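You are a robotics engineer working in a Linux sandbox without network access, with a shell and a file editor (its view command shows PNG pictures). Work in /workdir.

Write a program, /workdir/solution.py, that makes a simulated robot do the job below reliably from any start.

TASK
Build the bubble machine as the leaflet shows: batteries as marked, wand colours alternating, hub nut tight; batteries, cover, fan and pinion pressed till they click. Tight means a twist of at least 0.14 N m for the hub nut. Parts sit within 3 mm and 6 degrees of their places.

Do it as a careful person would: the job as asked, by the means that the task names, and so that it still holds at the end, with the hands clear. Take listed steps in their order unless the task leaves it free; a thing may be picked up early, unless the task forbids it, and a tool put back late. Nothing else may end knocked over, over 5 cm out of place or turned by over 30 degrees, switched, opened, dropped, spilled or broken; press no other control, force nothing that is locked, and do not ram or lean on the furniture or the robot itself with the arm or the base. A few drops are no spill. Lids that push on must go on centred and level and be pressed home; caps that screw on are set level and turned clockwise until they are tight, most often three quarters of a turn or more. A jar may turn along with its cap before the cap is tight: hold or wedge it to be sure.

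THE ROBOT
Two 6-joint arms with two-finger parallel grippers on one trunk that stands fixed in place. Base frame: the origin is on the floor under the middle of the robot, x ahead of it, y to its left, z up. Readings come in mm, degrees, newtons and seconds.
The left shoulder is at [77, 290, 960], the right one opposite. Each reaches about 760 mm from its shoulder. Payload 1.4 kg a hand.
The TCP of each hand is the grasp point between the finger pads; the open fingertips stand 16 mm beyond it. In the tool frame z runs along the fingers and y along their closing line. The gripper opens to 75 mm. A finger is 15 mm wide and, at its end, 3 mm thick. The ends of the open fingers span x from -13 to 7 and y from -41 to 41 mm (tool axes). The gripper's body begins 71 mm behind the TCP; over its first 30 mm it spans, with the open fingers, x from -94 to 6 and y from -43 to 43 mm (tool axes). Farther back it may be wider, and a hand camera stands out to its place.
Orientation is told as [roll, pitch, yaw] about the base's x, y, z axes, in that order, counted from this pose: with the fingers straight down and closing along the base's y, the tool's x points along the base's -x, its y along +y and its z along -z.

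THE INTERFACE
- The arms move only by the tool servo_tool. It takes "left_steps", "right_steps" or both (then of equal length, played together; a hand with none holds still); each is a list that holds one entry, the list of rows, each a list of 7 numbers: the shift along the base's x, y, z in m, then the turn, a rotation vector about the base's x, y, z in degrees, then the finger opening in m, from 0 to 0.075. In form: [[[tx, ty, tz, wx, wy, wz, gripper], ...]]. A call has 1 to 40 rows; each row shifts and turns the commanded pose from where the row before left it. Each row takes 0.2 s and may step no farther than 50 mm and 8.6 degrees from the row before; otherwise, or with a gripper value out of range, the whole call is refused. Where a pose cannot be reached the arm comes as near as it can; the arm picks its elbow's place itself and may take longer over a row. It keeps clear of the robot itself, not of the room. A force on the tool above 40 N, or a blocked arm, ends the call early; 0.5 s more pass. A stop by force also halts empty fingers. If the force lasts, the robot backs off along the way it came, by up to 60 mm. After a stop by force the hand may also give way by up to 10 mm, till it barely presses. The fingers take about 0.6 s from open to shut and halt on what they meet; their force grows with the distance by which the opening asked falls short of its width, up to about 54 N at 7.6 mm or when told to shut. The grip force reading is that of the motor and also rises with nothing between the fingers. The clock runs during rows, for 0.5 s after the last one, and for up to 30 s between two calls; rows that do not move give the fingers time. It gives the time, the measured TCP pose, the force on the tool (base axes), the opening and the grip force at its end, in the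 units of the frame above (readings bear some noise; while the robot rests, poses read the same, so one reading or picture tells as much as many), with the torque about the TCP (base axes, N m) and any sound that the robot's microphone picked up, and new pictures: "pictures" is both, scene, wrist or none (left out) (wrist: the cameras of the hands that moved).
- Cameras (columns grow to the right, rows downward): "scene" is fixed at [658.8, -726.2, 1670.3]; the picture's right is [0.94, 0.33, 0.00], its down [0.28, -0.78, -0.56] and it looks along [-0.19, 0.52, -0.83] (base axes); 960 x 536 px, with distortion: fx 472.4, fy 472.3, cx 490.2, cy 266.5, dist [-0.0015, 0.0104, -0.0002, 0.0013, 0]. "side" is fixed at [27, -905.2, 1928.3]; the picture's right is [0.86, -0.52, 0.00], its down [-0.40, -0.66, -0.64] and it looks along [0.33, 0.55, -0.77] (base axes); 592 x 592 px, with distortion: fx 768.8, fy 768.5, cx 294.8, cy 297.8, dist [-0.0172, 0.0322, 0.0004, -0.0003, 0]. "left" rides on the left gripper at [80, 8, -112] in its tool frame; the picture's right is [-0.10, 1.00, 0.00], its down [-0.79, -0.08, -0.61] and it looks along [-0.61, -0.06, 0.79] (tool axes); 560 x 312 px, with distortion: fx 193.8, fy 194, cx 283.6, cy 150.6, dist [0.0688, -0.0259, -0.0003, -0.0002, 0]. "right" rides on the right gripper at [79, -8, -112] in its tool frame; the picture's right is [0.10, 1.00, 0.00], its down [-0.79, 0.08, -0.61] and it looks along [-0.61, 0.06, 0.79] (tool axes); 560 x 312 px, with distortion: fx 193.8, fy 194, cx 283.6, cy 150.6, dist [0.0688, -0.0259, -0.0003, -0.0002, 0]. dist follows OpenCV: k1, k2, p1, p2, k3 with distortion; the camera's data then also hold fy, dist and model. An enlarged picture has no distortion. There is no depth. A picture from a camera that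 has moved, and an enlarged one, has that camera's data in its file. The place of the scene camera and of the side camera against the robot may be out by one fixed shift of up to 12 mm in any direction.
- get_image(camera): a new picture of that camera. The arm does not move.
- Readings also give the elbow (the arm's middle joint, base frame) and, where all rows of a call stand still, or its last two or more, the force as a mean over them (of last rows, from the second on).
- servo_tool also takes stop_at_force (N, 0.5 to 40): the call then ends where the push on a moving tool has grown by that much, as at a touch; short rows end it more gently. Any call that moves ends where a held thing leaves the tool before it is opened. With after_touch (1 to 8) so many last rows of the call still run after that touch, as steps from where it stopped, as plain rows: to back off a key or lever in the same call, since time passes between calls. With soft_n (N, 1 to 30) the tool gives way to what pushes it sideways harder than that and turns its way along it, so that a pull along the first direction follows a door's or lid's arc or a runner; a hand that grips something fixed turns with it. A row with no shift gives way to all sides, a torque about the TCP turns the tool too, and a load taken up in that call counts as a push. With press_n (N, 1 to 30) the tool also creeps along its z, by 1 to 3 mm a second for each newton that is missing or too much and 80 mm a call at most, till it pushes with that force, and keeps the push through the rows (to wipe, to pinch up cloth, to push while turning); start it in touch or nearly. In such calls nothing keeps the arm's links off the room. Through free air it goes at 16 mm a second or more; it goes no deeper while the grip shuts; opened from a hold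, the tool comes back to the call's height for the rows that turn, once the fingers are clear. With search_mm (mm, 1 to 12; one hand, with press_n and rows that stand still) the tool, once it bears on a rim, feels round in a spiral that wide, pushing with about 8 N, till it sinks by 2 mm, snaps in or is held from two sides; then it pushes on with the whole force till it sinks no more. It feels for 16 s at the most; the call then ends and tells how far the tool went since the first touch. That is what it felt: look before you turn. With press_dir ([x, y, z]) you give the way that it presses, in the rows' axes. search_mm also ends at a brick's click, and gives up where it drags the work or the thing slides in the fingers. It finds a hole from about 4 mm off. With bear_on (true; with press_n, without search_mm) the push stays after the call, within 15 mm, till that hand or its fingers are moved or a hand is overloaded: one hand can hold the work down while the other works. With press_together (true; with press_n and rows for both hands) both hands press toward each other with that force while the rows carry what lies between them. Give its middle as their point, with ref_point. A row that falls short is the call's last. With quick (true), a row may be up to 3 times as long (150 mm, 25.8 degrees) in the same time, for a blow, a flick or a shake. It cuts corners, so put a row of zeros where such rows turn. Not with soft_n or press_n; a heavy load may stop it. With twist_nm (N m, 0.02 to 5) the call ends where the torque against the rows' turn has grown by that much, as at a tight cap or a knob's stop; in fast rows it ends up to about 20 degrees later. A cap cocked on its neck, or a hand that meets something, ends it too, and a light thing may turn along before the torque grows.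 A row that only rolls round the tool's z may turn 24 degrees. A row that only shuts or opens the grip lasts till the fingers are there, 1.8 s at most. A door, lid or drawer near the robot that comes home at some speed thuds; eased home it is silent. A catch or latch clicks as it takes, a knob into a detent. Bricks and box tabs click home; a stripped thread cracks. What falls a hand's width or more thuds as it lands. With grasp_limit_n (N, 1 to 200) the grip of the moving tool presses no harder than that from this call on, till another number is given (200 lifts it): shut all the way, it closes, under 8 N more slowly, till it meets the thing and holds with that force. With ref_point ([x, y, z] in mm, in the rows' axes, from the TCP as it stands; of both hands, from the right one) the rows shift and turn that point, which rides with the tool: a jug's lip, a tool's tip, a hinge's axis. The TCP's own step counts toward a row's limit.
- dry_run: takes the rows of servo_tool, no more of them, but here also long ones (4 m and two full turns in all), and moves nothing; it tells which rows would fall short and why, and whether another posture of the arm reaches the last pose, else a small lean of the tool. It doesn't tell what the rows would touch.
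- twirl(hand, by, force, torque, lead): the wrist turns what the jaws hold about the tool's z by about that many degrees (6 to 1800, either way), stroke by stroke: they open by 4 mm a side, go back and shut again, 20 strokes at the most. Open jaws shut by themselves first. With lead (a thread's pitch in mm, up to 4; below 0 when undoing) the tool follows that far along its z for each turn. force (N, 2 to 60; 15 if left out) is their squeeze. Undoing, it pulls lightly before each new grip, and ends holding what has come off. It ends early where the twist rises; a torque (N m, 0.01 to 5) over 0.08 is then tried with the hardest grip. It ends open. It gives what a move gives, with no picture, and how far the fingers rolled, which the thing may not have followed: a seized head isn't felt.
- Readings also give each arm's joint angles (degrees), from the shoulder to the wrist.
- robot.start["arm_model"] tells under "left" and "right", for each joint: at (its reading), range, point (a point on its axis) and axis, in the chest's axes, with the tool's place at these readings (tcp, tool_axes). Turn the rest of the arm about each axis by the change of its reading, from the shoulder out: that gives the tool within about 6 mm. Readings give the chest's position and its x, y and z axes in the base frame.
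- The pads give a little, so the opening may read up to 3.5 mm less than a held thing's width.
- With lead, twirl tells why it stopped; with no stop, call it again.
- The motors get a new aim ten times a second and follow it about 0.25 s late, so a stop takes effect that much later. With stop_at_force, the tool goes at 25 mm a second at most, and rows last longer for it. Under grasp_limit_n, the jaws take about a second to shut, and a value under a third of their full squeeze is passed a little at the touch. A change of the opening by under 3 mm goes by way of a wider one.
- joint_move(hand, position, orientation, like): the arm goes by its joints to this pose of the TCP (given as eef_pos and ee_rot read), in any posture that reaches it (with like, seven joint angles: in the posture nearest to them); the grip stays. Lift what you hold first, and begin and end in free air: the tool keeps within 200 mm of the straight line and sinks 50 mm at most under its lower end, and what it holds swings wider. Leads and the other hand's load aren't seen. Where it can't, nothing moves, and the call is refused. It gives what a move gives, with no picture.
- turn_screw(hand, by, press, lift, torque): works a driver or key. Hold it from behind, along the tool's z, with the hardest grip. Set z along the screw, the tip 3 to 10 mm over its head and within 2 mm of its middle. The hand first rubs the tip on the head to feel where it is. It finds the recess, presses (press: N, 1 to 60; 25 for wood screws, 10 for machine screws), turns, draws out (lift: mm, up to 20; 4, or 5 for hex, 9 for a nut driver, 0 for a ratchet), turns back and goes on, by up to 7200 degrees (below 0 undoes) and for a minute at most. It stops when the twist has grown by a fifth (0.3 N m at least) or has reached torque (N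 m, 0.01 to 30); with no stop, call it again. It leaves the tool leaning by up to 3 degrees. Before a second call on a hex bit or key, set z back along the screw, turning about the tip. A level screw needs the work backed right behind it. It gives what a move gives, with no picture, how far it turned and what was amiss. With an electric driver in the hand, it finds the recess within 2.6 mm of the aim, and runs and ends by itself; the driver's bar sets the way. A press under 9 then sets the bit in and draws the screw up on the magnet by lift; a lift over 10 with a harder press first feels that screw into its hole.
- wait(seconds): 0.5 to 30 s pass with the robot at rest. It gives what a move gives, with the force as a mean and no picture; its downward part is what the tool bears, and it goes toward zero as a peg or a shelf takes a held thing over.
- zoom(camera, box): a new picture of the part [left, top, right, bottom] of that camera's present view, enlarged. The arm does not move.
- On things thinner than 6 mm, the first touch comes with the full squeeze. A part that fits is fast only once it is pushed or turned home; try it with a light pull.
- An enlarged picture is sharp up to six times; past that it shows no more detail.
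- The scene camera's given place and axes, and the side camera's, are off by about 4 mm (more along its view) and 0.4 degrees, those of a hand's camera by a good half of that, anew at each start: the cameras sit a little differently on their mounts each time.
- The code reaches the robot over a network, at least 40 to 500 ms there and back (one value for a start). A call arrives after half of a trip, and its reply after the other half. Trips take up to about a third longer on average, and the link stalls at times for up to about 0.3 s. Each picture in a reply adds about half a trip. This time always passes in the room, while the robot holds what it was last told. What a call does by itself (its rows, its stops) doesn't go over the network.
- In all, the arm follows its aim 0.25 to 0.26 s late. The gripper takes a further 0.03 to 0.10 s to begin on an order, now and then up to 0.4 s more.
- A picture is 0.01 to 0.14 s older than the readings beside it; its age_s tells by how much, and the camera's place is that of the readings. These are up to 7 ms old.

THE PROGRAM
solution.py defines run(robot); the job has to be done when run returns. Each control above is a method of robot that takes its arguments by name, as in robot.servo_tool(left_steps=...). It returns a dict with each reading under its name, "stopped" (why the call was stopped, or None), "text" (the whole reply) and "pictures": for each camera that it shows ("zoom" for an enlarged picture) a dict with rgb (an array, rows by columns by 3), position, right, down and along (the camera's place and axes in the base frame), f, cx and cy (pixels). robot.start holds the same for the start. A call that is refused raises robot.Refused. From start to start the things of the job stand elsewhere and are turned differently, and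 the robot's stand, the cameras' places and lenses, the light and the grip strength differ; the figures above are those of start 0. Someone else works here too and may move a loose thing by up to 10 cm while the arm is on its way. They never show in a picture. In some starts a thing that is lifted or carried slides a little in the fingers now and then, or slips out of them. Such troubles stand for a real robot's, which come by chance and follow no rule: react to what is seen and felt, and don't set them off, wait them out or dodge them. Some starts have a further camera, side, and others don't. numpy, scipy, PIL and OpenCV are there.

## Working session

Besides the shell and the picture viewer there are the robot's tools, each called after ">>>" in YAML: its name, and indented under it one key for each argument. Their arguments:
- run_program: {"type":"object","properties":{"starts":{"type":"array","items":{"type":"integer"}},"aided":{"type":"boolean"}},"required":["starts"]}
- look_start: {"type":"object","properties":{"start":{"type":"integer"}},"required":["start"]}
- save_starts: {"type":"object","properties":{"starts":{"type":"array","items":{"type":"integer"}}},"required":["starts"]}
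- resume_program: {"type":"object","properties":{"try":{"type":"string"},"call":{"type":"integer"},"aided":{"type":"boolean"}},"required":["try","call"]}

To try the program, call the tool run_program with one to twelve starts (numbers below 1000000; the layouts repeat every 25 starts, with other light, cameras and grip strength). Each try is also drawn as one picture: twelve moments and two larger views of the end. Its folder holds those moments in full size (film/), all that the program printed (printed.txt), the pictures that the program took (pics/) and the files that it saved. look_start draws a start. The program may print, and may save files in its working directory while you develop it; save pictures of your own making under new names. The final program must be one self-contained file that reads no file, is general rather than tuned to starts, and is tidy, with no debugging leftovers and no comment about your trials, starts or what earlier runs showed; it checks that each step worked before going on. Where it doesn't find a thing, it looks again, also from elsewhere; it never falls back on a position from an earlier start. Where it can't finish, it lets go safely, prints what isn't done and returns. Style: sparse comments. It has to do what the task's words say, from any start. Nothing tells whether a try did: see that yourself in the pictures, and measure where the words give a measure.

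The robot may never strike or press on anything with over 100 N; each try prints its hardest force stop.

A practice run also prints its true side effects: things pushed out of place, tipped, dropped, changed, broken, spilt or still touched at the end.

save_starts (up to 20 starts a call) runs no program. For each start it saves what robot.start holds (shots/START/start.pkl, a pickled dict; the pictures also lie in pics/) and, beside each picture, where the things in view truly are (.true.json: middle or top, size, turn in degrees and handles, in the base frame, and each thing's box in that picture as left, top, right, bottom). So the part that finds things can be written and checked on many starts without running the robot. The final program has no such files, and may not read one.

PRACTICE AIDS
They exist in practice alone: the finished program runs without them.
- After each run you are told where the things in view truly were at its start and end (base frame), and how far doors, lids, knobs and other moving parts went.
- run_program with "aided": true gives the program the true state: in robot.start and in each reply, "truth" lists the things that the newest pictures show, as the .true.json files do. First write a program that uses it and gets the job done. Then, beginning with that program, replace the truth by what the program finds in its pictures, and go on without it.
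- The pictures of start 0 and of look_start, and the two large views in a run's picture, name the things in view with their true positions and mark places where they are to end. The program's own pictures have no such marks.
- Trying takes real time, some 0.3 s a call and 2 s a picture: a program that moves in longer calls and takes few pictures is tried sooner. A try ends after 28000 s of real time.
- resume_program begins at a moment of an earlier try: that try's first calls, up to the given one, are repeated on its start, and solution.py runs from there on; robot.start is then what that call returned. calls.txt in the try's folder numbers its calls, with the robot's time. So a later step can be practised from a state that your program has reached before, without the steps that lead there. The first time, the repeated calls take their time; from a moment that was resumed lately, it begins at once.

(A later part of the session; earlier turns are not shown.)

```bash
cd /workdir && wc -l src/*.py && cat src/i_build.py
```

```text
   172 src/a_geom.py
   106 src/b_shape.py
   163 src/c_parts.py
   229 src/d_vision.py
   131 src/e_find.py
   254 src/f_arm.py
   173 src/g_plan.py
   310 src/h_bench.py
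   503 src/i_build.py
    99 src/z_dev.py
  2140 total


# ---------------------------------------------------------------- building

# Steps down in mm with forces in N, tried in turn where a part sticks.
EFFORTS = ((2.5, 0), (4.5, 0), (2, 3), (1, 6), (0, 10), (0, 15), (0, 20), (0, 25))
# Where a part is set down, outward and to the left of its place; under a push the soft wrist slides it outward.
TOUCHDOWNS = ((-1.2, 0), (-2.6, 0), (-0.3, 0), (-1.8, 0), (-1.5, 1), (-1.5, -1), (-3.8, 0), (0.8, 0), (-1, 0.6), (-2, -0.6))
FINE = (1.0, 0.6, 0.35, 0.25)


class Builder(Bench):
    area = hint = None
    clicked = False

    def prepare(self):
        self.survey()
        if not self.fitted:
            raise Setback("the base is not to be seen")
        base = self.fitted[0]
        for arm in self.arms[::-1]:
            for _ in range(3):
                self.travel(arm, arm.facing(base.middle, heading(base.middle - SHOULDER[arm.hand]), 10, 330))
                known = arm.find_fingers() and self.calibrate(arm)
                log("flaws", None, known, arm.flaws, gap(arm.told_mount, arm.mount))  #D
                self.park(arm)
                if (self.check_base() or 0) < 6 and known:
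                    break
            else:
                raise Setback(f"the {arm.hand} hand's camera does not find the base")
        self.area = cv2.convexHull(np.float32([thing.middle[:2] for thing in self.things]))[:, 0]
        return True

    def around(self, thing, distance):
        return [each for each in self.things if norm(each.middle - thing.middle) < distance + each.kind.radius]

    def besides(self, thing):
        return [each for each in self.things if each is not thing]

    def measure(self, arm, thing, doubt):
        """Corrects a loose thing's pose by a close look."""
        kind = thing.kind
        view = arm.look(carry(thing.T, kind.points), 3 + 2 * doubt)
        others = [each.body for each in self.around(thing, 130) if each is not thing]
        if len(outline(view, [thing.body], others)[0]) < 60:
            log("HIDDEN")  #D
            return
        frame = shift(*thing.middle)
        spin = 4 * (len(kind.yaws(thing.T, 30)) > 1)
        fit = Fit([view], [thing.body], frame, [doubt, doubt, min(doubt, 2.5), 0.4, 0.4, spin], others)
        scale = view.scale(thing.middle)
        fit.search(2 * doubt * scale, keep=2, cell=max(scale / 2, 1))
        if kind.teeth:
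            fit = Fit([view], [(kind.detail, fit.placed()[0][1])], fit.placed()[0][1], [1, 1, 1, 0.4, 0.4, 20], others)
            fit.search(scale, spins(kind.phases), 3, widths=(0.5, 0.3, 0.2))
        elif kind.detail is not kind.shape:
            fit.bodies = [(kind.detail, thing.T)]
            fit.refine((0.5, 0.3))
        log("measure", fit, kind.name)  #D
        if fit.score < 0.3:
            self.loose.remove(thing)
            raise Setback("it is not where it was")
        seen = fit.placed()[0][1]
        change = gap(thing.T @ shift(*kind.middle), seen @ shift(*kind.middle))
        thing.T = moved(thing.T @ shift(*kind.middle), change * (1, 1, 0, 0, 0, 1)) @ shift(*-kind.middle)
        arm.assume(thing.T @ inv(seen) @ arm.pose())

    def pick(self, thing, move):
        """Grips a thing; gives the pose that it is to be brought to."""
        arm, kind, grip = move.arm, thing.kind, move.grip
        planned, before, stretched = thing.T, self.around(thing, 90), move.stretched
        top = carry(thing.T, kind.points)[:, 2].max() - carry(move.take, TIP)[:, 2].min()
        self.travel(arm, shift(z=top + 22) @ move.take, False, 75.0)
        view = arm.look()
        self.locate(arm, [view], self.around(thing, 200), 4)
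        self.review(view)
        if set(self.around(thing, 90)) != set(before):
            raise Setback("something has been moved")
        arm.opening = min(grip.width + 2 * grip.room, 75)
        for height, doubt in ((top + 6, 4), (3, 2), (0, 1), (0, 1)):
            self.measure(arm, thing, doubt)
            take = kind.nearest(thing.T, planned) @ inv(planned) @ move.take
            if arm.solve(take)[2] < STRETCHED - 7 and not stretched:
                raise Setback("it lies farther off than it seemed")
            for k in range(1 if height else 6):
                miss = carry(take, PAD) - carry(arm.pose(), PAD)
                log("pick miss", None, miss, arm.force)  #D
                if norm(miss) < 1.2 + 0.15 * k:
                    break
                arm.go(shift(z=height) @ take, pace=9, rest=1)
            if height == k == 0:
                break
        if norm(carry(take, PAD) - carry(arm.pose(), PAD)) > 4:
            raise Setback("the hand does not get to it")
        hold = inv(arm.pose()) @ thing.T
        arm.grip(0, grasp_limit_n=30)
        log("gripped", None, arm.width, grip.width, arm.force)  #D
        self.loose.remove(thing)
        if abs(arm.width - grip.width + 1) > 2.5:
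            raise Setback("the grip missed")
        ideal = inv(take) @ thing.T
        off = gap(shift(*PAD), hold @ inv(ideal) @ shift(*PAD))
        arm.load = Thing(kind, moved(shift(*PAD), off * (1, 0, 1, 0, 1, 0)) @ shift(*-PAD) @ ideal)
        return move.give @ ideal

    def drag(self, thing, moves):
        """Pulls a thing nearer with a fingertip if these moves hardly reach it; tells whether it did."""
        if moves and not moves[0].stretched:
            return False
        way = plan_drag(thing, self.arms, self.besides(thing))
        if not way and not moves:
            self.loose.remove(thing)
            raise Setback("it is out of reach")
        if way:
            self.pull(thing, *way)
        return bool(way)

    def pull(self, thing, arm, T, pull):
        log("DRAG", None, thing.kind.name, arm.solve(T), pull, carry(inv(thing.T) @ T, TIP.mean(0)))  #D
        hold, tip = inv(thing.T) @ T, TIP.mean(0)
        self.travel(arm, tool(thing.middle + 60 * UP, heading(thing.middle - SHOULDER[arm.hand]), 45), opening=75.0)
        self.measure(arm, thing, 5)
        T = thing.T @ hold
        self.travel(arm, shift(z=14) @ T, opening=0.0)
        arm.go(shift(z=-2) @ T, tip, 4)
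        arm.push(tip, 5, [arm.q])
        log("touch", None, gap(T, arm.pose()), arm.force)  #D
        self.loose.remove(thing)
        arm.push(tip, 5, arm.line(arm.pose(), shift(*pull) @ arm.pose(), 4))
        log("pulled", None, gap(T, arm.pose()), arm.force)  #D
        arm.go(shift(z=20) @ arm.pose(), pace=5)

    def gauge_load(self, arm, views, doubt):
        """Measures the part's place in the hand, where it may have slid."""
        frame = arm.pose() @ shift(*PAD)
        fit = Fit(views, [(arm.load.kind.detail, arm.held().T)], frame, [doubt, 0.3, doubt, 0.7, 2 * doubt, 0.7],
                  [thing.body for thing in self.fitted])
        fit.refine(FINE)
        if fit.score < 0.75 * arm.load.score:
            slid = Fit(views, fit.bodies, frame, [7, 0.3, 7, 0.7, 10, 0.7], fit.blockers)
            starts = [np.r_[depth * arm.mount[:3, 2] * (1, 0, 1), 0, tilt, 0] for depth in (-6, 0, 6) for tilt in range(-21, 22, 7)]
            scale = views[0].scale(pos(frame))
            slid.search(10 * scale, starts, 4, max(scale / 2, 1), (3, 2, 1.3, 0.8, 0.5, 0.35, 0.25))
            log("slid?", slid)  #D
            if slid.score > max(1.25 * fit.score, 0.38) and arm.between_pads(Thing(arm.load.kind, slid.placed()[0][1])):
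                fit = slid
        log("in hand", fit, arm.load.kind.name)  #D
        arm.load.T, arm.load.score = inv(arm.pose()) @ fit.placed()[0][1], fit.score

    def sight(self, arm, points, watcher, doubt):
        """Close views of these points, with the hands' places measured over the machine."""
        views = [arm.look(points, 12)]
        if doubt > 1 or self.wheel:
            views.append(arm.look())
        fit = self.locate_over_machine(arm, views[::-1], doubt)
        if doubt > 1:
            if fit.score < 0.25:
                raise Setback("the machine is not where it was")
            T = arm.pose()
            arm.learn(T, 4 * inv(fit.information))
            arm.assume(T)
        views = views[:1]
        if watcher:
            view = watcher.look(points, 25)
            arm.mask_hand(view)
            if self.locate(watcher, [view], self.fitted, doubt).score > 0.3:
                views.append(view)
        return views

    def aim(self, arm, parent, place, watcher, doubt):
        """Measures the held part and what it goes on; gives its seat."""
        points = np.vstack([carry(T, arm.load.kind.points) for T in (arm.held().T, parent.T @ place)])
        views = self.sight(arm, points, watcher, doubt)
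        self.gauge_load(arm, views, doubt)
        if parent.kind is BASE:
            return parent.T @ place
        play = np.array([0.6, 0.6, 0, 0, 0, 1.5 * bool(parent.kind.period)])
        fit = Fit(views, [parent.body], parent.T, play / 2, [each.body for each in self.besides(parent) + [arm.held()]])
        fit.refine(FINE)
        log("parent", fit)  #D
        return parent.T @ motion(np.clip(fit.d, -play, play)) @ place

    def lower(self, arm, goal, aside=None):
        """Lowers the part step by step onto the table or, touching down aside, into its seat; gives its height."""
        kind, point, T = arm.load.kind, pos(arm.load.T), goal @ inv(arm.load.T)
        seating, outward = aside is not None, rz(arm.q[0])[:3, 0]
        off, level = pos(arm.held().T) - pos(goal), 0
        for _ in range(40):
            inside = off[2] < kind.entry - 4
            step, force = EFFORTS[level]
            if force > seating * (6 if not inside or off @ outward > 1.8 else 25 if kind.clicks else 10):
                break
            step = 7 if seating and inside and not force else step
            target = shift(*max(off[2] - step, -3) * UP + (aside if seating and not inside else 0)) @ T
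            try:
                if force:
                    arm.push(point, force, [arm.solve(target)])
                else:
                    arm.go(target, point, 4)
            except Setback:
                if not arm.load:
                    raise
                break
            before, off = off, pos(arm.held().T) - pos(goal)
            log("press" if force else "lower", None, force, gap(goal, arm.held().T), arm.force)  #D
            if force == 25 or ("snap" in arm.heard if seating and kind.clicks else off[2] < 1.2 and force > 5):
                break
            if off[2] < 1.2 and seating:
                level = max(level + 1, 3)
            elif before[2] - off[2] < max(0.8, step / 5) or force and off[2] < 8:
                level = max(level + 1, 2 * (seating and inside))
            elif before[2] - off[2] > 3 or not force:
                level = 0
        arm.relax()
        return off[2]

    def insert(self, arm, parent, place):
        """Brings the held part to its place on the parent and keeps hold of it; gives the arm that watches."""
        kind = arm.load.kind
        self.travel(arm, shift(z=kind.entry + 20) @ parent.T @ place @ inv(arm.load.T), land=False)
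        self.follow_base(arm)
        self.gauge_load(arm, [arm.look(carry(arm.held().T, kind.points), 12)], 2)
        place = inv(parent.T) @ best_pose(arm, [parent.T @ place], self.things, True)
        self.travel(arm, shift(z=kind.entry + 10) @ parent.T @ place @ inv(arm.load.T))
        watcher = self.watch(arm, arm.held())
        arm.heard = ""
        for attempt, touchdown in enumerate(TOUCHDOWNS):
            if attempt % 2 == 0 or parent.kind is HUB:
                goal = self.aim(arm, parent, place, watcher, 1 if attempt else 3)
            log("aim", None, gap(goal, arm.held().T), arm.force)  #D
            aside = carry(rz(arm.q[0]), (*touchdown, 0))
            arm.go(shift(*aside + (kind.entry + 5) * UP) @ goal @ inv(arm.load.T), pos(arm.load.T), 4, 1)
            if attempt == 0:
                goal = self.aim(arm, parent, place, None, 0.7)
            height = self.lower(arm, goal, aside)
            self.clicked = "snap" in arm.heard
            if kind.clicks and self.clicked:
                return watcher
            if height < 3 and not kind.clicks:
                goal = self.aim(arm, parent, place, watcher, 1)
                log("seated", None, gap(goal, arm.held().T), arm.force)  #D
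                if arm.held().T[2, 3] - goal[2, 3] < min(3, kind.entry / 2):
                    return watcher
            log("PECK", None, kind.name)  #D
            arm.go(shift(z=kind.entry + 8) @ goal @ inv(arm.load.T), pos(arm.load.T), 4, 1)
        raise Setback("it does not go in")

    def release(self, arm, thing):
        """Lets a thing go and lifts the fingers clear of it."""
        arm.load, self.hint = None, thing.middle
        arm.grip(arm.width + 5)
        top = carry(thing.T, thing.kind.points)[:, 2].max() - carry(arm.pose(), TIP)[:, 2].min()
        arm.go(shift(z=max(top, 0) + 8) @ arm.pose(), pace=6)
        return thing

    def confirm(self, arm, watcher, thing, place, sides=(None, 0, 30)):
        """Looks, if need be from further sides, whether a part sits in its place; if so it joins the machine."""
        kind = thing.kind
        for side in sides:
            if side is not None:
                yaw = heading(thing.middle - SHOULDER[arm.hand]) + side * np.sign(SHOULDER[arm.hand][1])
                self.travel(arm, arm.facing(thing.middle, yaw, 18, 200), opening=75.0)
                watcher = self.watch(arm, thing)
            views = self.sight(arm, carry(thing.T, kind.points), watcher, 1 if side is None else 3)
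            seat = kind.nearest(thing.parent.T @ place, thing.T)
            level, free = (Fit(views, [(kind.detail, seat)], seat, sigma, [each.body for each in self.fitted])
                           for sigma in ([1, 1, 0, 0, 0, 3 + max(kind.phases)], [4, 4, 4, 6, 6, 20]))
            level.best_of(spins(kind.phases), (1.5, *FINE))
            free.best_of([level.d + (0, 0, z, 0, 0, 0) for z in (0, 4, 8)], (2.5, 1.5, *FINE))
            log("free", free)  #D
            log("RESULT", level, kind.name, level.d + free.d * (0, 0, 1, 1, 1, 0))  #D
            if kind.clicks and not self.clicked:
                continue
            if level.score > max(0.25, 0.75 * free.score) and norm(level.d[:2]) < 2.5:
                thing.T = seat @ rz(level.d[5] * (len(kind.phases) > 1))
                self.fitted.append(thing)
                return True
        if free.score > 0.35:
            self.loose.append(Thing(kind, free.placed()[0][1]))
        return False

    def put_down(self, arm, poses):
        kind = arm.load.kind
        goal = best_pose(arm, poses, self.things)
        self.travel(arm, shift(z=25) @ goal @ inv(arm.load.T), land=False)
        self.locate(arm, [arm.look()], self.around(arm.held(), 200), 4)
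        self.gauge_load(arm, [arm.look(carry(arm.held().T, kind.points), 12)], 2)
        arm.go(shift(z=8) @ goal @ inv(arm.load.T))
        self.lower(arm, goal)
        thing = self.release(arm, arm.held())
        thing.T = shift(*(pos(thing.T) - pos(goal))[:2]) @ goal
        self.loose.append(thing)

    def lay_aside(self, arm):
        """Puts the held part on the table, upright or else as it sits in the fingers."""
        kind = arm.load.kind
        try:
            self.put_down(arm, resting_poses(arm.held(), self.things, self.area))
        except Setback:
            if not arm.load:
                raise
            poses = [tool((*place, 0), heading(place - SHOULDER[arm.hand][:2]), lean) @ arm.load.T
                     for place in free_places(self.area, self.things, kind.radius) for lean in (0, 15, 30)]
            self.put_down(arm, [shift(z=TABLE + 3 - carry(T, kind.points)[:, 2].min()) @ T for T in poses])
            self.loose.pop()

    def stroke(self, arm, nut, hold):
        """The headings, clockwise, through which an arm can turn the nut in this hold."""
        lean = heading((nut.T @ hold)[:3, 1]) - 90
        yaws = heading(nut.middle - SHOULDER[arm.hand]) - lean + np.arange(80, -81, -4)
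        tools = nut.T @ rz(yaws) @ hold
        good = (arm.spare(tools) > 6) & (arm.solve(tools)[:, 2] > KINK + 22)
        runs = np.split(np.arange(len(yaws)), np.flatnonzero(np.diff(good)) + 1)
        return yaws[max(runs, key=lambda run: good[run].sum())] if good.any() else yaws[:0]

    def tighten(self, arm, nut):
        """Turns the gripped nut clockwise through one stroke; tells whether it became tight."""
        hold = inv(nut.T) @ arm.pose()
        point, yaws = pos(inv(hold)), self.stroke(arm, nut, hold)
        if len(yaws) == 0:
            raise Setback("the hand cannot turn it")
        end = nut.T @ rz(yaws[-1])

        def left():
            return wrap(yaw_of(arm.pose() @ inv(hold)) - yaw_of(end) - 90) + 90

        for _ in range(12):
            if left() > 4:
                try:
                    path = [arm.solve(end @ rz(yaw) @ hold) for yaw in np.linspace(left(), 0, int(left() / 4) + 2)[1:]]
                    arm.push(point, 6, path, twist_nm=0.15)
                except Setback as why:
                    if "torque" not in str(why):
                        raise
            yaw, twists = left(), [0.0]
            for step in range(1, 14):
                arm.push(point, 9, [arm.solve(end @ rz(yaw - 1 - step) @ hold)])
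                twists.append(arm.moment[2] - np.cross(arm.pose()[:3, :3] @ point / 1000, arm.force)[2])
                log("creep", None, float(yaw), step, twists[-1], arm.width)  #D
                if min(twists[-2:]) > TIGHT + 0.09:
                    return True
                if step > 1 and max(twists[-2:]) < 0.1:
                    break
            if yaw < 15:
                break
        return False

    def centre_on(self, arm, nut, doubt):
        if self.locate(arm, [arm.look(carry(nut.T, NUT.points), 12)], [nut], doubt).score < 0.25:
            raise Setback("it is not where it was")

    def screw(self, place):
        """Runs the nut down its thread, stroke by stroke, till it is tight at the thread's end."""
        nut = self.fitted[-1]
        arm, grip = max(itertools.product(self.arms, NUT.grips), key=lambda way: len(self.stroke(way[0], nut, way[1].tool))
                        - 9 * way[1].cost - 6 * abs(way[1].tool[2, 0] + 0.3))
        if len(self.stroke(arm, nut, grip.tool)) < 5:
            raise Impasse("no hand can turn it")
        hold = rz(self.stroke(arm, nut, grip.tool)[0]) @ grip.tool
        self.park(self.other(arm))
        self.travel(arm, shift(z=28) @ nut.T @ hold, opening=grip.width + 12)
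        self.follow_base(arm)
        self.centre_on(arm, nut, 4)
        arm.go(shift(z=3) @ nut.T @ hold, pace=6, rest=1)
        for _ in range(60):
            self.centre_on(arm, nut, 2)
            for k in range(5):
                arm.go(nut.T @ hold, rest=1)
                if norm(carry(nut.T @ hold, PAD) - carry(arm.pose(), PAD)) < 1 + 0.2 * k:
                    break
            arm.grip(0, grasp_limit_n=40)
            log("STROKE", None, arm.width, len(self.stroke(arm, nut, grip.tool)))  #D
            if abs(arm.width - grip.width + 1) > 4:
                raise Setback("the grip missed")
            self.centre_on(arm, nut, 1)
            tight = self.tighten(arm, nut)
            arm.relax()
            if tight:
                break
            arm.grip(grip.width + 12)
            back = wrap(heading((nut.T @ hold)[:3, 1]) - heading(arm.pose()[:3, 1]) - 90) + 90
            arm.follow([arm.solve(nut.T @ shift(z=2) @ rz(-yaw) @ hold) for yaw in np.linspace(back, 0, 24)], rest=1)
        else:
            raise Impasse("it does not get tight")
        self.release(arm, nut)
        self.fitted.remove(nut)
        try:
            return self.confirm(arm, None, nut, place @ shift(z=-THREAD_LENGTH), (0, 30))
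        finally:
            self.fitted = [each for each in self.fitted if each is not nut] + [nut]

    def recover(self):
        """Sets down what a hand still holds and frees the fingers."""
        for arm in self.arms:
            if arm.load:
                self.lay_aside(arm)
            if arm.opening == 0:
                arm.relax()
                arm.grip(arm.width + 8)

    def hemmed_in(self):
        """The parts that will be out of reach by their turn, since the growing machine stands in the way."""
        machine, rest, found = self.fitted[:1], list(self.loose), []
        for kind, parent, place in STEPS:
            seat = next(each.T for each in machine if each.kind is parent) @ place
            moves, thing = self.choose(rest, kind, seat, machine)
            if thing:
                rest.remove(thing)
                x, y, _ = carry(inv(machine[0].T), thing.middle)
                if x > 60 and -170 < y < 240 and (not moves or moves[0].stretched or moves[0].cost > 20):
                    found.append(thing)
            machine.append(Thing(kind, seat))
        return found

    def choose(self, loose, kind, seat, machine):
        """Of the loose things of a kind, the one that is easiest to bring to a seat, and the moves for it."""
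        plans = [(plan(thing, seat, self.arms, machine + [each for each in loose if each is not thing], self.area), thing)
                 for thing in loose if thing.kind is kind]
        return min(plans, key=lambda each: each[0][-1].cost if each[0] else np.inf, default=([], None))

    def find(self, kind):
        self.seek(kind, self.hint)
        if all(each.kind is not kind for each in self.loose):
            raise Impasse("it is not to be found")

    def fetch(self, kind):
        """Brings the farthest part of a kind round to the front; tells whether it is there."""
        self.find(kind)
        thing = max((each for each in self.loose if each.kind is kind), key=lambda each: each.middle[0])
        self.hint = thing.middle
        moves = plan_fetch(thing, self.arms, self.besides(thing), self.area)
        log("FETCH", None, kind.name, moves and moves[0].cost)  #D
        if self.drag(thing, moves):
            return False
        self.put_down(moves[0].arm, [self.pick(thing, moves[0])])
        return True

    def fit_part(self, kind, parent_kind, place):
        """Makes the next move with a part; tells whether the part is in its place after it."""
        parent = next(thing for thing in self.fitted if thing.kind is parent_kind)
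        part = Thing(kind, parent.T @ place, parent=parent)
        if self.hint is not None and norm((self.hint - part.middle)[:2]) < 25 and kind in self.missing():
            if self.confirm(self.nearer_arm(part.middle), None, part, place, (0, 30)):
                return True
        self.find(kind)
        moves, thing = self.choose(self.loose, kind, parent.T @ place, self.fitted)
        log("PLAN", None, kind.name, [(m.arm.hand, m.grip.width, round(m.cost, 1), m.arm.solve(m.take).round(), m.arm.solve(m.give).round()) for m in moves])  #D
        self.hint, self.clicked = thing.middle, False
        if self.drag(thing, moves):
            return False
        arm, goal = moves[0].arm, self.pick(thing, moves[0])
        if len(moves) > 1:
            self.put_down(arm, [goal])
            return False
        watcher = self.insert(arm, parent, inv(parent.T) @ kind.nearest(parent.T @ place, goal))
        part.T = self.release(arm, arm.held()).T
        if not self.confirm(arm, watcher, part, place):
            raise Setback("it does not sit right")
        return True

    def persist(self, action, *details):
        """Repeats an action till it is done, clearing up after each setback."""
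        self.hint, trouble = None, None
        for _ in range(14):
            try:
                if trouble:
                    self.recover()
                    self.check_base()
                trouble = None
                if action(*details):
                    return
            except Setback as why:
                log("SETBACK", None, why)  #D
                trouble, self.hint = why, self.hint if why.place is None else why.place
        raise Impasse(trouble or "it could not be brought there")

    def withdraw(self):
        """Lets go of everything and takes both hands clear."""
        for arm in self.arms * 2:
            with contextlib.suppress(Setback, self.robot.Refused):
                self.recover()
                self.park(arm)


def run(robot):
    builder, job = Builder(robot), "finding the base"
    try:
        builder.persist(builder.prepare)
        for thing in builder.hemmed_in():
            checkpoint(builder)  #D
            with contextlib.suppress(Impasse):
                builder.persist(builder.fetch, thing.kind)
        for kind, parent, place in STEPS:
            checkpoint(builder)  #D
            job = "fitting the " + kind.name
            builder.persist(builder.fit_part, kind, parent, place)
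        job = "tightening the hub nut"
        checkpoint(builder)  #D
        builder.persist(builder.screw, place)
        print("The bubble machine is built.")
    except (Impasse, robot.Refused) as why:
        print(f"Not done: {job} and all that follows ({why}).")
    builder.withdraw()
```

```bash
cd /workdir && cat src/c_parts.py src/f_arm.py
```

```text
# ---------------------------------------------------------------- the kit

DECK = 19.0


def base_shape():
    s = Shape().box((-62, -102, -16), (76, 168, 0), 4.0)
    s.tube(27.5, 0, 6, 0, 62, 24.5).tube(30, 0, 6, 0, -62, 27.1).tube(15.5, 0, 9, 0, -62, 12.5)
    s.tube(17.5, 0, 9, 49.45, 25.2, 14.5)
    s.tube(10, 0, 26).tube(4, 26, 82.5).tube(7, 0, 26, 43).tube(3, 26, 45.2, 43)
    for side in (-1, 1):
        s.box((-23, 126.75 + side * 27.55, 0), (23, 129.25 + side * 27.55, 15.3))
        s.box((side * 13 - 3.1, 101.7, 0), (side * 13 + 3.1, 154.3, 0.6))
        for x, y in itertools.product((side * 4, side * 22), (109, 147)):
            s.box((x - 1.2, y - 1.9, 0), (x + 1.2, y + 1.9, 8.6))
    for y, across, along in ((149.4, 1.05, 5.5), (106.7, 1.05, 5.5), (106.7, 5.5, 1.05)):
        s.line(*[(-37 + i * across, y + j * along, 0) for i, j in ((-1, -1), (1, -1), (1, 1), (-1, 1), (-1, -1))])
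    return s


def motor_shape(r, height):
    s = Shape(0.8).tube(r, 0.9, 4).tube(r, 4, 23).solid(r - 1, 0, 24).circle(r - 1, 24)
    return s.tube(3.9, 24, 26).tube(1.9, 26, height - 0.1)


def gear_shapes(teeth, hub, height, bore):
    pitch = teeth / 2
    shapes = Shape().tube(pitch + 0.2, 0, 6), Shape(0.5).solid(pitch - 0.7, 0, 6)
    root, tip = pitch - 1.2, pitch + 0.85
    tooth = [(root, -1, 6), (tip, -0.5, 6), (tip, -0.5, 0), (tip, 0.5, 0), (tip, 0.5, 6), (root, 1, 6)]
    for k in range(teeth):
        corners = carry(rz(k * 360 / teeth), tooth)
        shapes[1].line(*corners).line(corners[1], corners[4])
    for s in shapes:
        s.tube(hub, 6, height, bore=bore)
    return shapes if bore else tuple(s.circle(hub - 0.8, height + 0.9) for s in shapes)


def duct_shape():
    s = Shape().tube(26.5, 1.2, 49.2).solid(25.5, 0, 50).circle(26, 50).circle(23.3, 50)
    for r in (6, 12, 18):
        s.circle(r - 0.9, 50).circle(r + 0.9, 50)
    return s


def wand_shapes():
    shapes = [Shape(0.8).box((-6, -6, 1), (6, 6, 16)).box((6, -2.5, 1), (26.4, 2.5, 15)).solid(15, 1, 3.5, 41, 0, 12)
              .circle(12, 1, 41).circle(12, 3.5, 41) for _ in range(2)]
    return shapes[0].circle(15.3, 3.5, 41), shapes[1]


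def hub_shape():
    s = Shape().tube(38.5, 0, 10)
    half = [(37.8, 3.2), (27.6, 3.2), (27.6, 6.7), (14.5, 6.7)]
    for k in range(6):
        s.line(*carry(rz(60 * k), [(x, y, 10) for x, y in half] + [(x, -y, 10) for x, y in half[::-1]]))
        s.line(*carry(rz(60 * k), [(4.4, -2.55, 10), (4.4, 2.55, 10)]))
    return s


def finger_shape():
    s = Shape(0.6)
    corners = [(7, 17.17, -36), (7, 9.58, -18), (7, 6.97, -11.65), (6.5, 2.55, 15), (6, 0.1, 16), (-4.3, 0, 16),
               (-16.9, 0, 2), (-50, 1.95, -36.8)]
    for side in (-1, 1):
        s.line(*[(x, side * (37.5 + y), z) for x, y, z in corners])
    return s


Grip = collections.namedtuple("Grip", "tool width room cost firm")


def grips(width, heights, x=0.0, across=0.0, leans=(-35, 60), room=5.0, cost=0.0, firm=True):
    """Tool poses on an upright part, with the fingertips down to these heights; the first is the best."""
    found = []
    leans = [*range(leans[0], 45, 5), *np.arange(45, leans[1] + 1, 2.5)]
    for height, yaw, lean in itertools.product(heights, (across, across + 180), leans):
        T = tool((x, 0, 0), yaw, lean) @ shift(*-PAD)
        T = shift(z=height - carry(T, TIP)[:, 2].min()) @ T
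        found.append(Grip(T, width, room, cost + 0.25 * abs(height - heights[0]), firm))
    return found


class Kind:
    """A sort of part. It looks the same after a turn of period degrees about its z (0: after any turn).

    Shapes are the outline from afar and from near; entry is how far above its seat it can first touch;
    touches are points on its top by which a fingertip can drag it.
    """

    def __init__(self, name, shapes, colours, holds=(), entry=0.0, period=0, rests=(np.eye(4),), clicks=False, teeth=0,
                 touches=()):
        self.shape, self.detail = shapes if isinstance(shapes, tuple) else (shapes, shapes)
        self.name, self.colours, self.entry, self.period = name, colours, entry, period
        self.rests, self.clicks, self.teeth, self.touches = rests, clicks, teeth, touches
        self.grips = [grip._replace(tool=inv(rests[0]) @ grip.tool) for grip in holds]
        self.phases = np.arange(-2, 2) * 90 / teeth if teeth else range(-24, 25, 6) if period == 60 else [0]
        self.turns = rz(np.arange(0, 360, period or 10))
        self.points = self.shape.edges(np.array([300.0, 200.0, 100.0]))[0][::3]
        self.middle = (self.points.min(0) + self.points.max(0)) / 2
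        self.radius = norm(self.points - self.middle, axis=1).max()

    def nearest(self, T, other):
        """Of the poses that look like T, the one turned most like other."""
        M = inv(T) @ other
        angle = np.degrees(np.arctan2(M[1, 0] - M[0, 1], M[0, 0] + M[1, 1]))
        return T @ rz(angle - wrap(angle, self.period) if self.period else angle)

    def yaws(self, rest, step):
        """The headings in which a part that rests so looks different."""
        return np.arange(0, 360 if abs(rest[2, 2]) < 0.99 else max(self.period, 1), step)


def lying(r):
    return shift(z=r) @ ry(90)


FINGERS = finger_shape()
WAND_GRIPS = grips(5, (6.5, 8.5), 17) + grips(12, (7.5, 9), cost=0.5) + grips(32.4, (7.5, 9), 10.2, 90, cost=1.5)
SHAFT_GRIPS = grips(4, (27.5,), cost=2, firm=False)
WAND_TOUCHES = [(0, 0, 16), (41, 0, 1)]
BASE = Kind("base", base_shape(), ["plain"], period=360, rests=[shift(z=DECK)])
BATTERY = Kind("battery", Shape(0.8).tube(7.1, -24.2, 24.2).circle(7.1, 9.6).tube(2.3, 24.7, 25.8),
               ["navy", "copper", "orange"], grips(14, (2.5, 3.5)), 15, rests=[lying(7)], clicks=True)
COVER = Kind("cover", Shape().box((-32.35, -26.6, -1.4), (32.35, 26.6, 22.3), 1.9), ["purple"],
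             grips(54, (9,)) + grips(65, (9,), across=90, cost=0.5), 16, 180, clicks=True,
             touches=[(0, 0, 22), (20, 0, 22), (0, 15, 22), (20, 15, 22), (20, -15, 22)])
GEAR_MOTOR = Kind("gear motor", motor_shape(14, 36), ["plain"], grips(28, (11.5, 14, 17)) + SHAFT_GRIPS, 9,
                  touches=[(9, 0, 24)])
FAN_MOTOR = Kind("fan motor", motor_shape(12, 34), ["plain"], grips(24, (11.5, 14, 17)) + SHAFT_GRIPS, 9,
                 touches=[(8, 0, 24)])
PINION = Kind("pinion", gear_shapes(18, 6.5, 16, 0), ["plain"], grips(13, (8, 10)), 10, clicks=True, teeth=18,
              touches=[(0, 0, 16)])
FAN = Kind("fan", Shape().tube(22, 0.3, 12, bore=20.1).solid(20, 0, 10).circle(5, 14), ["red"], grips(44, (3, 5)), 8,
           clicks=True, touches=[(0, 0, 14), (17, 0, 12)])
CUP = Kind("wick holder", Shape().tube(24, 1.3, 30, bore=21.3).solid(22, 0, 3).tube(13.65, 3, 14.8, bore=11.55),
           ["teal"], grips(48, (14, 20)), 6)
DUCT = Kind("fan duct", duct_shape(), ["blue"], grips(53, (30, 38)), 38)
LARGE_GEAR = Kind("large gear", gear_shapes(52, 11, 26, 4.3), ["orange", "copper"], grips(22, (11, 15)), 58, teeth=52,
                  touches=[(18, 0, 6)])
SMALL_GEAR = Kind("small gear", gear_shapes(34, 8, 18, 3.15), ["green"], grips(16, (8.5, 11)), 20, teeth=34,
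                  touches=[(0, 0, 18)])
WICK = Kind("foam wick", Shape(0.8).tube(11, 1.5, 44.5).solid(9.5, 0, 46).circle(9.5, 46), ["plain"],
            grips(22, (31, 35)), 12)
HUB = Kind("wand hub", hub_shape(), ["purple"], grips(29, (6,), across=90, leans=(20, 55), room=4), 32, 60,
           touches=[(0, 0, 10), (0, 24, 10), (0, 30, 10)])
PINK = Kind("pink wand", wand_shapes(), ["pink"], WAND_GRIPS, 7, 360, touches=WAND_TOUCHES)
YELLOW = Kind("yellow wand", wand_shapes(), ["yellow"], WAND_GRIPS, 7, 360, touches=WAND_TOUCHES)
NUT = Kind("hub nut", Shape().tube(25, 0, 2.4).solid(14.4, 2, 17).circle(13.5, 18.5), ["green"], grips(30, (6.5, 8.5)), 3.5,
           touches=[(0, 0, 18.5), (6, 0, 18.5)])
KINDS = [BATTERY, COVER, GEAR_MOTOR, FAN_MOTOR, PINION, FAN, CUP, DUCT, LARGE_GEAR, SMALL_GEAR, WICK, HUB, PINK,
         YELLOW, NUT]

# The leaflet's order: each part, what it goes on and its pose on that.
STEPS = [*[(BATTERY, BASE, shift(x, 128.7, 8.9) @ rz(-90) @ ry(90)) for x in (13, -13)],
         (COVER, BASE, shift(0, 128) @ rz(90)), (GEAR_MOTOR, BASE, shift(49.45, 25.2)), (FAN_MOTOR, BASE, shift(0, -62)),
         (PINION, GEAR_MOTOR, shift(z=26)), (FAN, FAN_MOTOR, shift(z=26)), (CUP, BASE, shift(0, 62)),
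         (DUCT, BASE, shift(0, -62)), (LARGE_GEAR, BASE, shift(z=26)), (SMALL_GEAR, BASE, shift(43, 0, 26)),
         (WICK, CUP, shift(z=3)), (HUB, BASE, shift(z=52) @ rz(90)),
         *[((PINK, YELLOW)[k % 2], HUB, rz(60 * k) @ shift(21, 0, 2.8)) for k in (5, 4, 0, 3, 1, 2)],
         (NUT, BASE, shift(z=79.3))]
THREAD_LENGTH = 7.8
TIGHT = 0.14


# ---------------------------------------------------------------- an arm

class Setback(Exception):
    """A step went wrong and may be tried again; place tells where a lost part was last."""

    def __init__(self, why, place=None):
        super().__init__(why)
        self.place = place


class Impasse(Exception):
    """A step cannot be done."""


class Arm:
    """Drives one arm by its joints, making up for friction, and learns where its tool truly is."""

    STIFFNESS = np.array([1.5, 1.5, 1.5, 0.21, 0.21, 0.21])  # N m per degree
    PLAY = 0.14  # backlash of the first joint, either way

    def __init__(self, robot, hand):
        self.robot, self.hand = robot, hand
        self.command = self.read_pose(robot.start)
        self.q = joints(hand, self.command)
        # How far each joint's aim runs ahead of it, backward and forward.
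        self.trail = np.array([[-0.25, -0.9, -0.7, -0.42, -0.33, -0.26], [0.25, 0.78, 0.45, 0.35, 0.33, 0.26]])
        self.told_mount = inv(self.command) @ View(robot.start["pictures"][hand]).T
        self.mount = self.told_mount
        self.forget()
        self.opening = 75.0
        self.load = None
        self.heard = ""
        self.note(robot.start)

    def forget(self):
        """The flaws are six joint offsets, a shift of the whole arm and the wrist's sag."""
        self.flaws, self.nudge = np.zeros(10), np.eye(4)
        self.doubt = np.diag(np.array([0.5, 0.5, 0.5, 4, 3, 4, 25, 25, 10, 0.7]) ** 2)

    def read_pose(self, reply):
        T = shift(*reply[self.hand + "_eef_pos"])
        T[:3, :3] = Rotation.from_euler("xyz", reply[self.hand + "_ee_rot"], degrees=True).as_matrix()
        return T @ DOWN

    def note(self, reply):
        self.motors = joints(self.hand, self.read_pose(reply))
        self.q = np.r_[np.clip(self.q[0], self.motors[0] - self.PLAY, self.motors[0] + self.PLAY), self.motors[1:]]
        self.heard += "".join(line for line in reply["text"].splitlines() if line.startswith("heard"))
        self.width = reply[self.hand + "_width"]
        self.force = np.array(reply.get(self.hand + "_mean force", reply[self.hand + "_ft_force"]), float)
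        self.moment = np.array(reply[self.hand + "_moment"], float)

    def offsets(self, q, flaws):
        return flaws[:6] + np.multiply.outer(np.sin(np.radians(q[..., 1:4].sum(-1))), (0, 0, 0, flaws[9], 0, 0))

    def pose(self, q=None, flaws=None):
        q, flaws = self.q if q is None else q, self.flaws if flaws is None else flaws
        return self.nudge @ shift(*flaws[6:9]) @ forward(self.hand, q + self.offsets(q, flaws))

    def solve(self, T):
        q = joints(self.hand, shift(*-self.flaws[6:9]) @ inv(self.nudge) @ T)
        return q - self.offsets(q - self.flaws[:6], self.flaws)

    def jacobian(self, q, point):
        T = self.pose(q) @ shift(*point)
        return np.array([gap(T, self.pose(q + 0.01 * e) @ shift(*point)) for e in np.eye(6)]).T / 0.01

    def learn(self, T, covariance):
        """Corrects the flaws by a measured pose of the tool."""
        self.nudge = np.eye(4)
        now = self.pose()
        slopes = np.array([gap(now, self.pose(flaws=self.flaws + 0.01 * e)) for e in np.eye(10)]).T / 0.01
        noise = covariance + np.diag([1.2, 1.2, 1.2, 0.25, 0.25, 0.2]) ** 2
        gain = self.doubt @ slopes.T @ inv(slopes @ self.doubt @ slopes.T + noise)
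        self.flaws = self.flaws + gain @ gap(now, T)
        self.doubt = self.doubt - gain @ slopes @ self.doubt

    def assume(self, T):
        """Takes a measured pose for true, as long as the tool stays about here."""
        self.nudge = T @ inv(self.pose()) @ self.nudge

    def held(self):
        return Thing(self.load.kind, self.pose() @ self.load.T)

    def between_pads(self, thing):
        """Whether both finger pads would touch a thing in this pose."""
        pads = [[(x, side * self.width / 2, z) for x in (-5, 1, 7) for z in (-4, 3, 10, 16)] for side in (-1, 1)]
        return abs(thing.kind.shape.distance(carry(inv(thing.T) @ self.pose(), pads))).min(1).max() < 2.5 or thing.kind is HUB

    def bones(self, q=None):
        """Points along the middle of the arm's links, of the hand and of its camera."""
        q = self.q if q is None else q
        shoulder = shift(*SHOULDER[self.hand] + self.flaws[6:9]) @ rz(q[0])
        elbow = shoulder @ shift(20) @ ry(q[1]) @ shift(z=UPPER)
        hand = carry(self.pose(q), [WRIST, (75, 0, -120), (-65, 0, -90), (0, 0, -20)])
        chain = np.array([pos(shoulder), pos(elbow), pos(elbow @ ry(q[2] - 90) @ shift(245, 0, 60)), *hand])
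        return np.linspace(chain[:-1], chain[1:], 5, axis=1)

    def facing(self, point, yaw, lean, distance, above=0.0):
        """The tool's pose in which its camera has a point in the middle of its picture, or by a share above."""
        T = tool(point, yaw, lean)
        return shift(*point - carry(T @ self.mount, (0, -above * distance, distance))) @ T

    def off_trunk(self, T):
        """How far the fingers and the camera stay ahead of the robot's trunk."""
        x, _, z = np.moveaxis(np.array([pos(T), pos(T @ self.told_mount)]) - self.flaws[6:9], -1, 0)
        return (x - 194 + np.interp(z, (885, 920, 1040, 1140), (0, 35, 35, 135))).min(0)

    def spare(self, T):
        """Roughly how many degrees the arm has to spare in a pose."""
        return np.minimum(slack(self.solve(T)), 2 + self.off_trunk(T) / 2)

    def within_reach(self, T):
        """The pose itself or, where the arm cannot take it, the next best at the same height."""
        for _ in range(60):
            q = self.solve(T)
            swing = rz(q[0])[:3, :3]
            if q[2] < LOWEST[2] + 3:
                T = moved(T, np.r_[-4 * swing[:, 0], 0, 0, 0])
            elif q[3] > HIGHEST[3] - 1.5:
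                T = moved(T, np.r_[0, 0, 0, -1.5 * swing[:, 1]])
            elif self.off_trunk(T) < -3:
                T = shift(3) @ T
            else:
                break
        return T

    def drive(self, aims, rest=0, **options):
        """Plays these joint aims, then rows that stand still. The robot takes rows to 0.1 mm and 0.01 degrees."""
        rows = []
        for aim in aims:
            goal = forward(self.hand, np.clip(aim, LOWEST, HIGHEST))
            step = gap(self.command, goal)
            for n in range(int(max(norm(step[:3]) / 48, norm(step[3:]) / 8.3)) + 1, 0, -1):
                step = gap(self.command, goal) / n
                rows.append(np.r_[step[:3].round(1), step[3:].round(2)])
                self.command = moved(self.command, rows[-1])
        rows = [[*(row[:3] / 1000).tolist(), *row[3:].tolist(), float(self.opening) / 1000]
                for row in rows + [np.zeros(6)] * rest]
        for first in range(0, len(rows), 40):
            reply = self.robot.servo_tool(**{self.hand + "_steps": [rows[first:first + 40]]}, **options)
            self.note(reply)
            left = "left the tool" in reply["text"]
            if reply["stopped"]:
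                self.command = self.read_pose(reply)
            elif "out of reach" in reply["text"]:
                self.reset_command(reply)
            if self.load and (left or self.width < 1.5):
                place, self.load = self.held().middle, None
                raise Setback("it slipped out of the fingers", place)
            if reply["stopped"] and left:
                done = np.argmin([abs(aim - self.motors).max() for aim in aims] or [0])
                return self.drive(aims[done:], rest, **options)
            if reply["stopped"] or aims and "out of reach" in reply["text"]:
                raise Setback(reply["stopped"] or "the arm cannot go there")

    def reset_command(self, reply):
        """After rows that fell short the commanded pose is unknown, so it is set anew."""
        self.command = self.read_pose(reply)
        self.note(self.robot.joint_move(hand=self.hand, position=reply[self.hand + "_eef_pos"],
                                        orientation=reply[self.hand + "_ee_rot"], like=reply[self.hand + "_joint angles"]))

    def follow(self, path, push=None, rest=0, **options):
        """Moves through joint angles, each led by its friction; push gives further torques for each."""
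        if any(carry(self.pose(q), PAD)[2] < TABLE - 8 for q in path):
            raise Setback("the way leads into the table")
        aims, way, before = [], np.zeros(6), self.q
        for k, q in enumerate(path):
            q = q + (0 if push is None else push[k] / self.STIFFNESS)
            way = np.clip(way + (q - before) / 0.04, -1, 1)
            aims.append(q + self.trail.mean(0) + way * ((self.trail[1] - self.trail[0]) / 2 + self.PLAY * np.eye(6)[0]))
            before = q
        self.drive(aims, rest, **options)
        if push is None and norm(self.force) < 2.5:
            for j in np.flatnonzero(abs(way) == 1):
                side = int(way[j] > 0)
                self.trail[side, j] += 0.25 * np.clip(aims[-1][j] - self.motors[j] - self.trail[side, j], -0.4, 0.4)

    def line(self, start, end, pace):
        step = gap(start, end)
        n = int(max(norm(step[:3]) / pace, norm(step[3:]) / 5)) + 1
        return [self.solve(self.within_reach(moved(start, step * (k + 1) / n))) for k in range(n)]

    def glide(self, path):
        """The same way, cut into rows that start and end gently."""
        poses = [self.pose(q) for q in path]
        steps = np.array([gap(a, b) for a, b in zip(poses, poses[1:])])
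        paces = [norm(steps[:, :3], axis=1) / 24, norm(steps[:, 3:], axis=1) / 5, abs(np.diff(path, axis=0))[:, :4].max(1) / 3.5]
        rows = np.r_[0, np.cumsum(np.max(paces, 0))]
        marks = rows[-1] * np.sin(np.linspace(0, np.pi / 2, int(rows[-1] + min(2 * rows[-1], 2)) + 2)[1:]) ** 2
        return list(np.array([np.interp(marks, rows, angles) for angles in np.transpose(path)]).T)

    def go(self, T, point=PAD, pace=12.0, rest=0):
        """Moves straight. The wrist sticks over small angles, so there the big joints alone place the point."""
        path = np.array(self.line(self.pose(), T, pace))
        wanted = carry(self.pose(path[-1]), point)
        goal = np.where(abs(path[-1] - self.q) < (0, 0, 0, 0.4, 0.4, 0.4), self.q, path[-1])
        goal[:3] += np.linalg.solve(self.jacobian(goal, point)[:3, :3], wanted - carry(self.pose(goal), point))
        if abs(goal - path[-1]).max() < 1:
            path += np.outer(np.arange(1, len(path) + 1) / len(path), goal - path[-1])
        self.follow(path, rest=rest)

    def push(self, point, force, path, **options):
        """Presses a point of the tool down along a path, with a force in N or with what the soft joints allow."""
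        torques = [-np.degrees(force) / 1000 * self.jacobian(q, point)[2] for q in path]
        give = self.jacobian(path[-1], np.zeros(3)) @ (torques[-1] / self.STIFFNESS)
        excess = max(1, norm(give[:3]) / 85, norm(give[3:]) / 14)
        self.follow(path, np.array(torques) / excess, 2, **options)

    def relax(self):
        self.drive([self.q + self.trail.mean(0)], 2)

    def grip(self, opening, **options):
        self.opening = float(np.clip(opening, 0, 75))
        self.drive([], 2, **options)

    def look(self, points=None, border=6.0):
        """A picture from the hand's camera, enlarged round these points if any."""
        if points is None:
            picture = self.robot.get_image(camera=self.hand)["pictures"][self.hand]
        else:
            wide = View(self.robot.start["pictures"][self.hand])
            wide.T = self.pose() @ self.mount
            picture = self.robot.zoom(camera=self.hand, box=wide.box(points, border))["pictures"]["zoom"]
        view = View(picture)
        view.T, view.doubt = self.pose() @ self.mount, 2.5
        self.mask_hand(view)
        return view

    def mask_hand(self, view):
        levels = (16.5, 2, -11.6, -18, -36, -52, -71)
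        for side, pair in itertools.product((-1, 1), zip(levels, levels[1:])):
            view.cover(carry(self.pose(), [(x, side * (self.width / 2 + y), z) for z in pair
                                           for x in (finger_section(z)[0], 7) for y in (0.7, finger_section(z)[1] + 0.5)]))
        view.cover(carry(self.pose(), list(itertools.product((-94, 7), (-62, 62), (-68, -110)))))

    def mask_arm(self, view):
        ball = 55 * unit(np.array(list(itertools.product((-1, 0, 1), repeat=3))))
        for bone in self.bones():
            view.cover(np.vstack([bone[0] + ball, bone[-1] + ball]))

    def find_fingers(self):
        """Measures where the camera sits on the hand, from the open fingers' outline."""
        views = [self.look(carry(self.pose(), [(0, side * 42, 16), (0, side * 42, -25)])) for side in (-1, 1)]
        views.insert(0, self.look())
        for view in views:
            view.T, view.blind[:] = self.told_mount, 0
        fit = Fit(views, [(FINGERS, np.eye(4))], self.told_mount, [2, 2, 3, 0.2, 0.2, 0.2])
        fit.search(14, [np.array([0, 0, z, 0, 0, 0]) for z in range(-9, 10, 3)])
        if fit.score > 0.4:
            self.mount = inv(fit.change()) @ self.told_mount
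        return fit.score > 0.4
```

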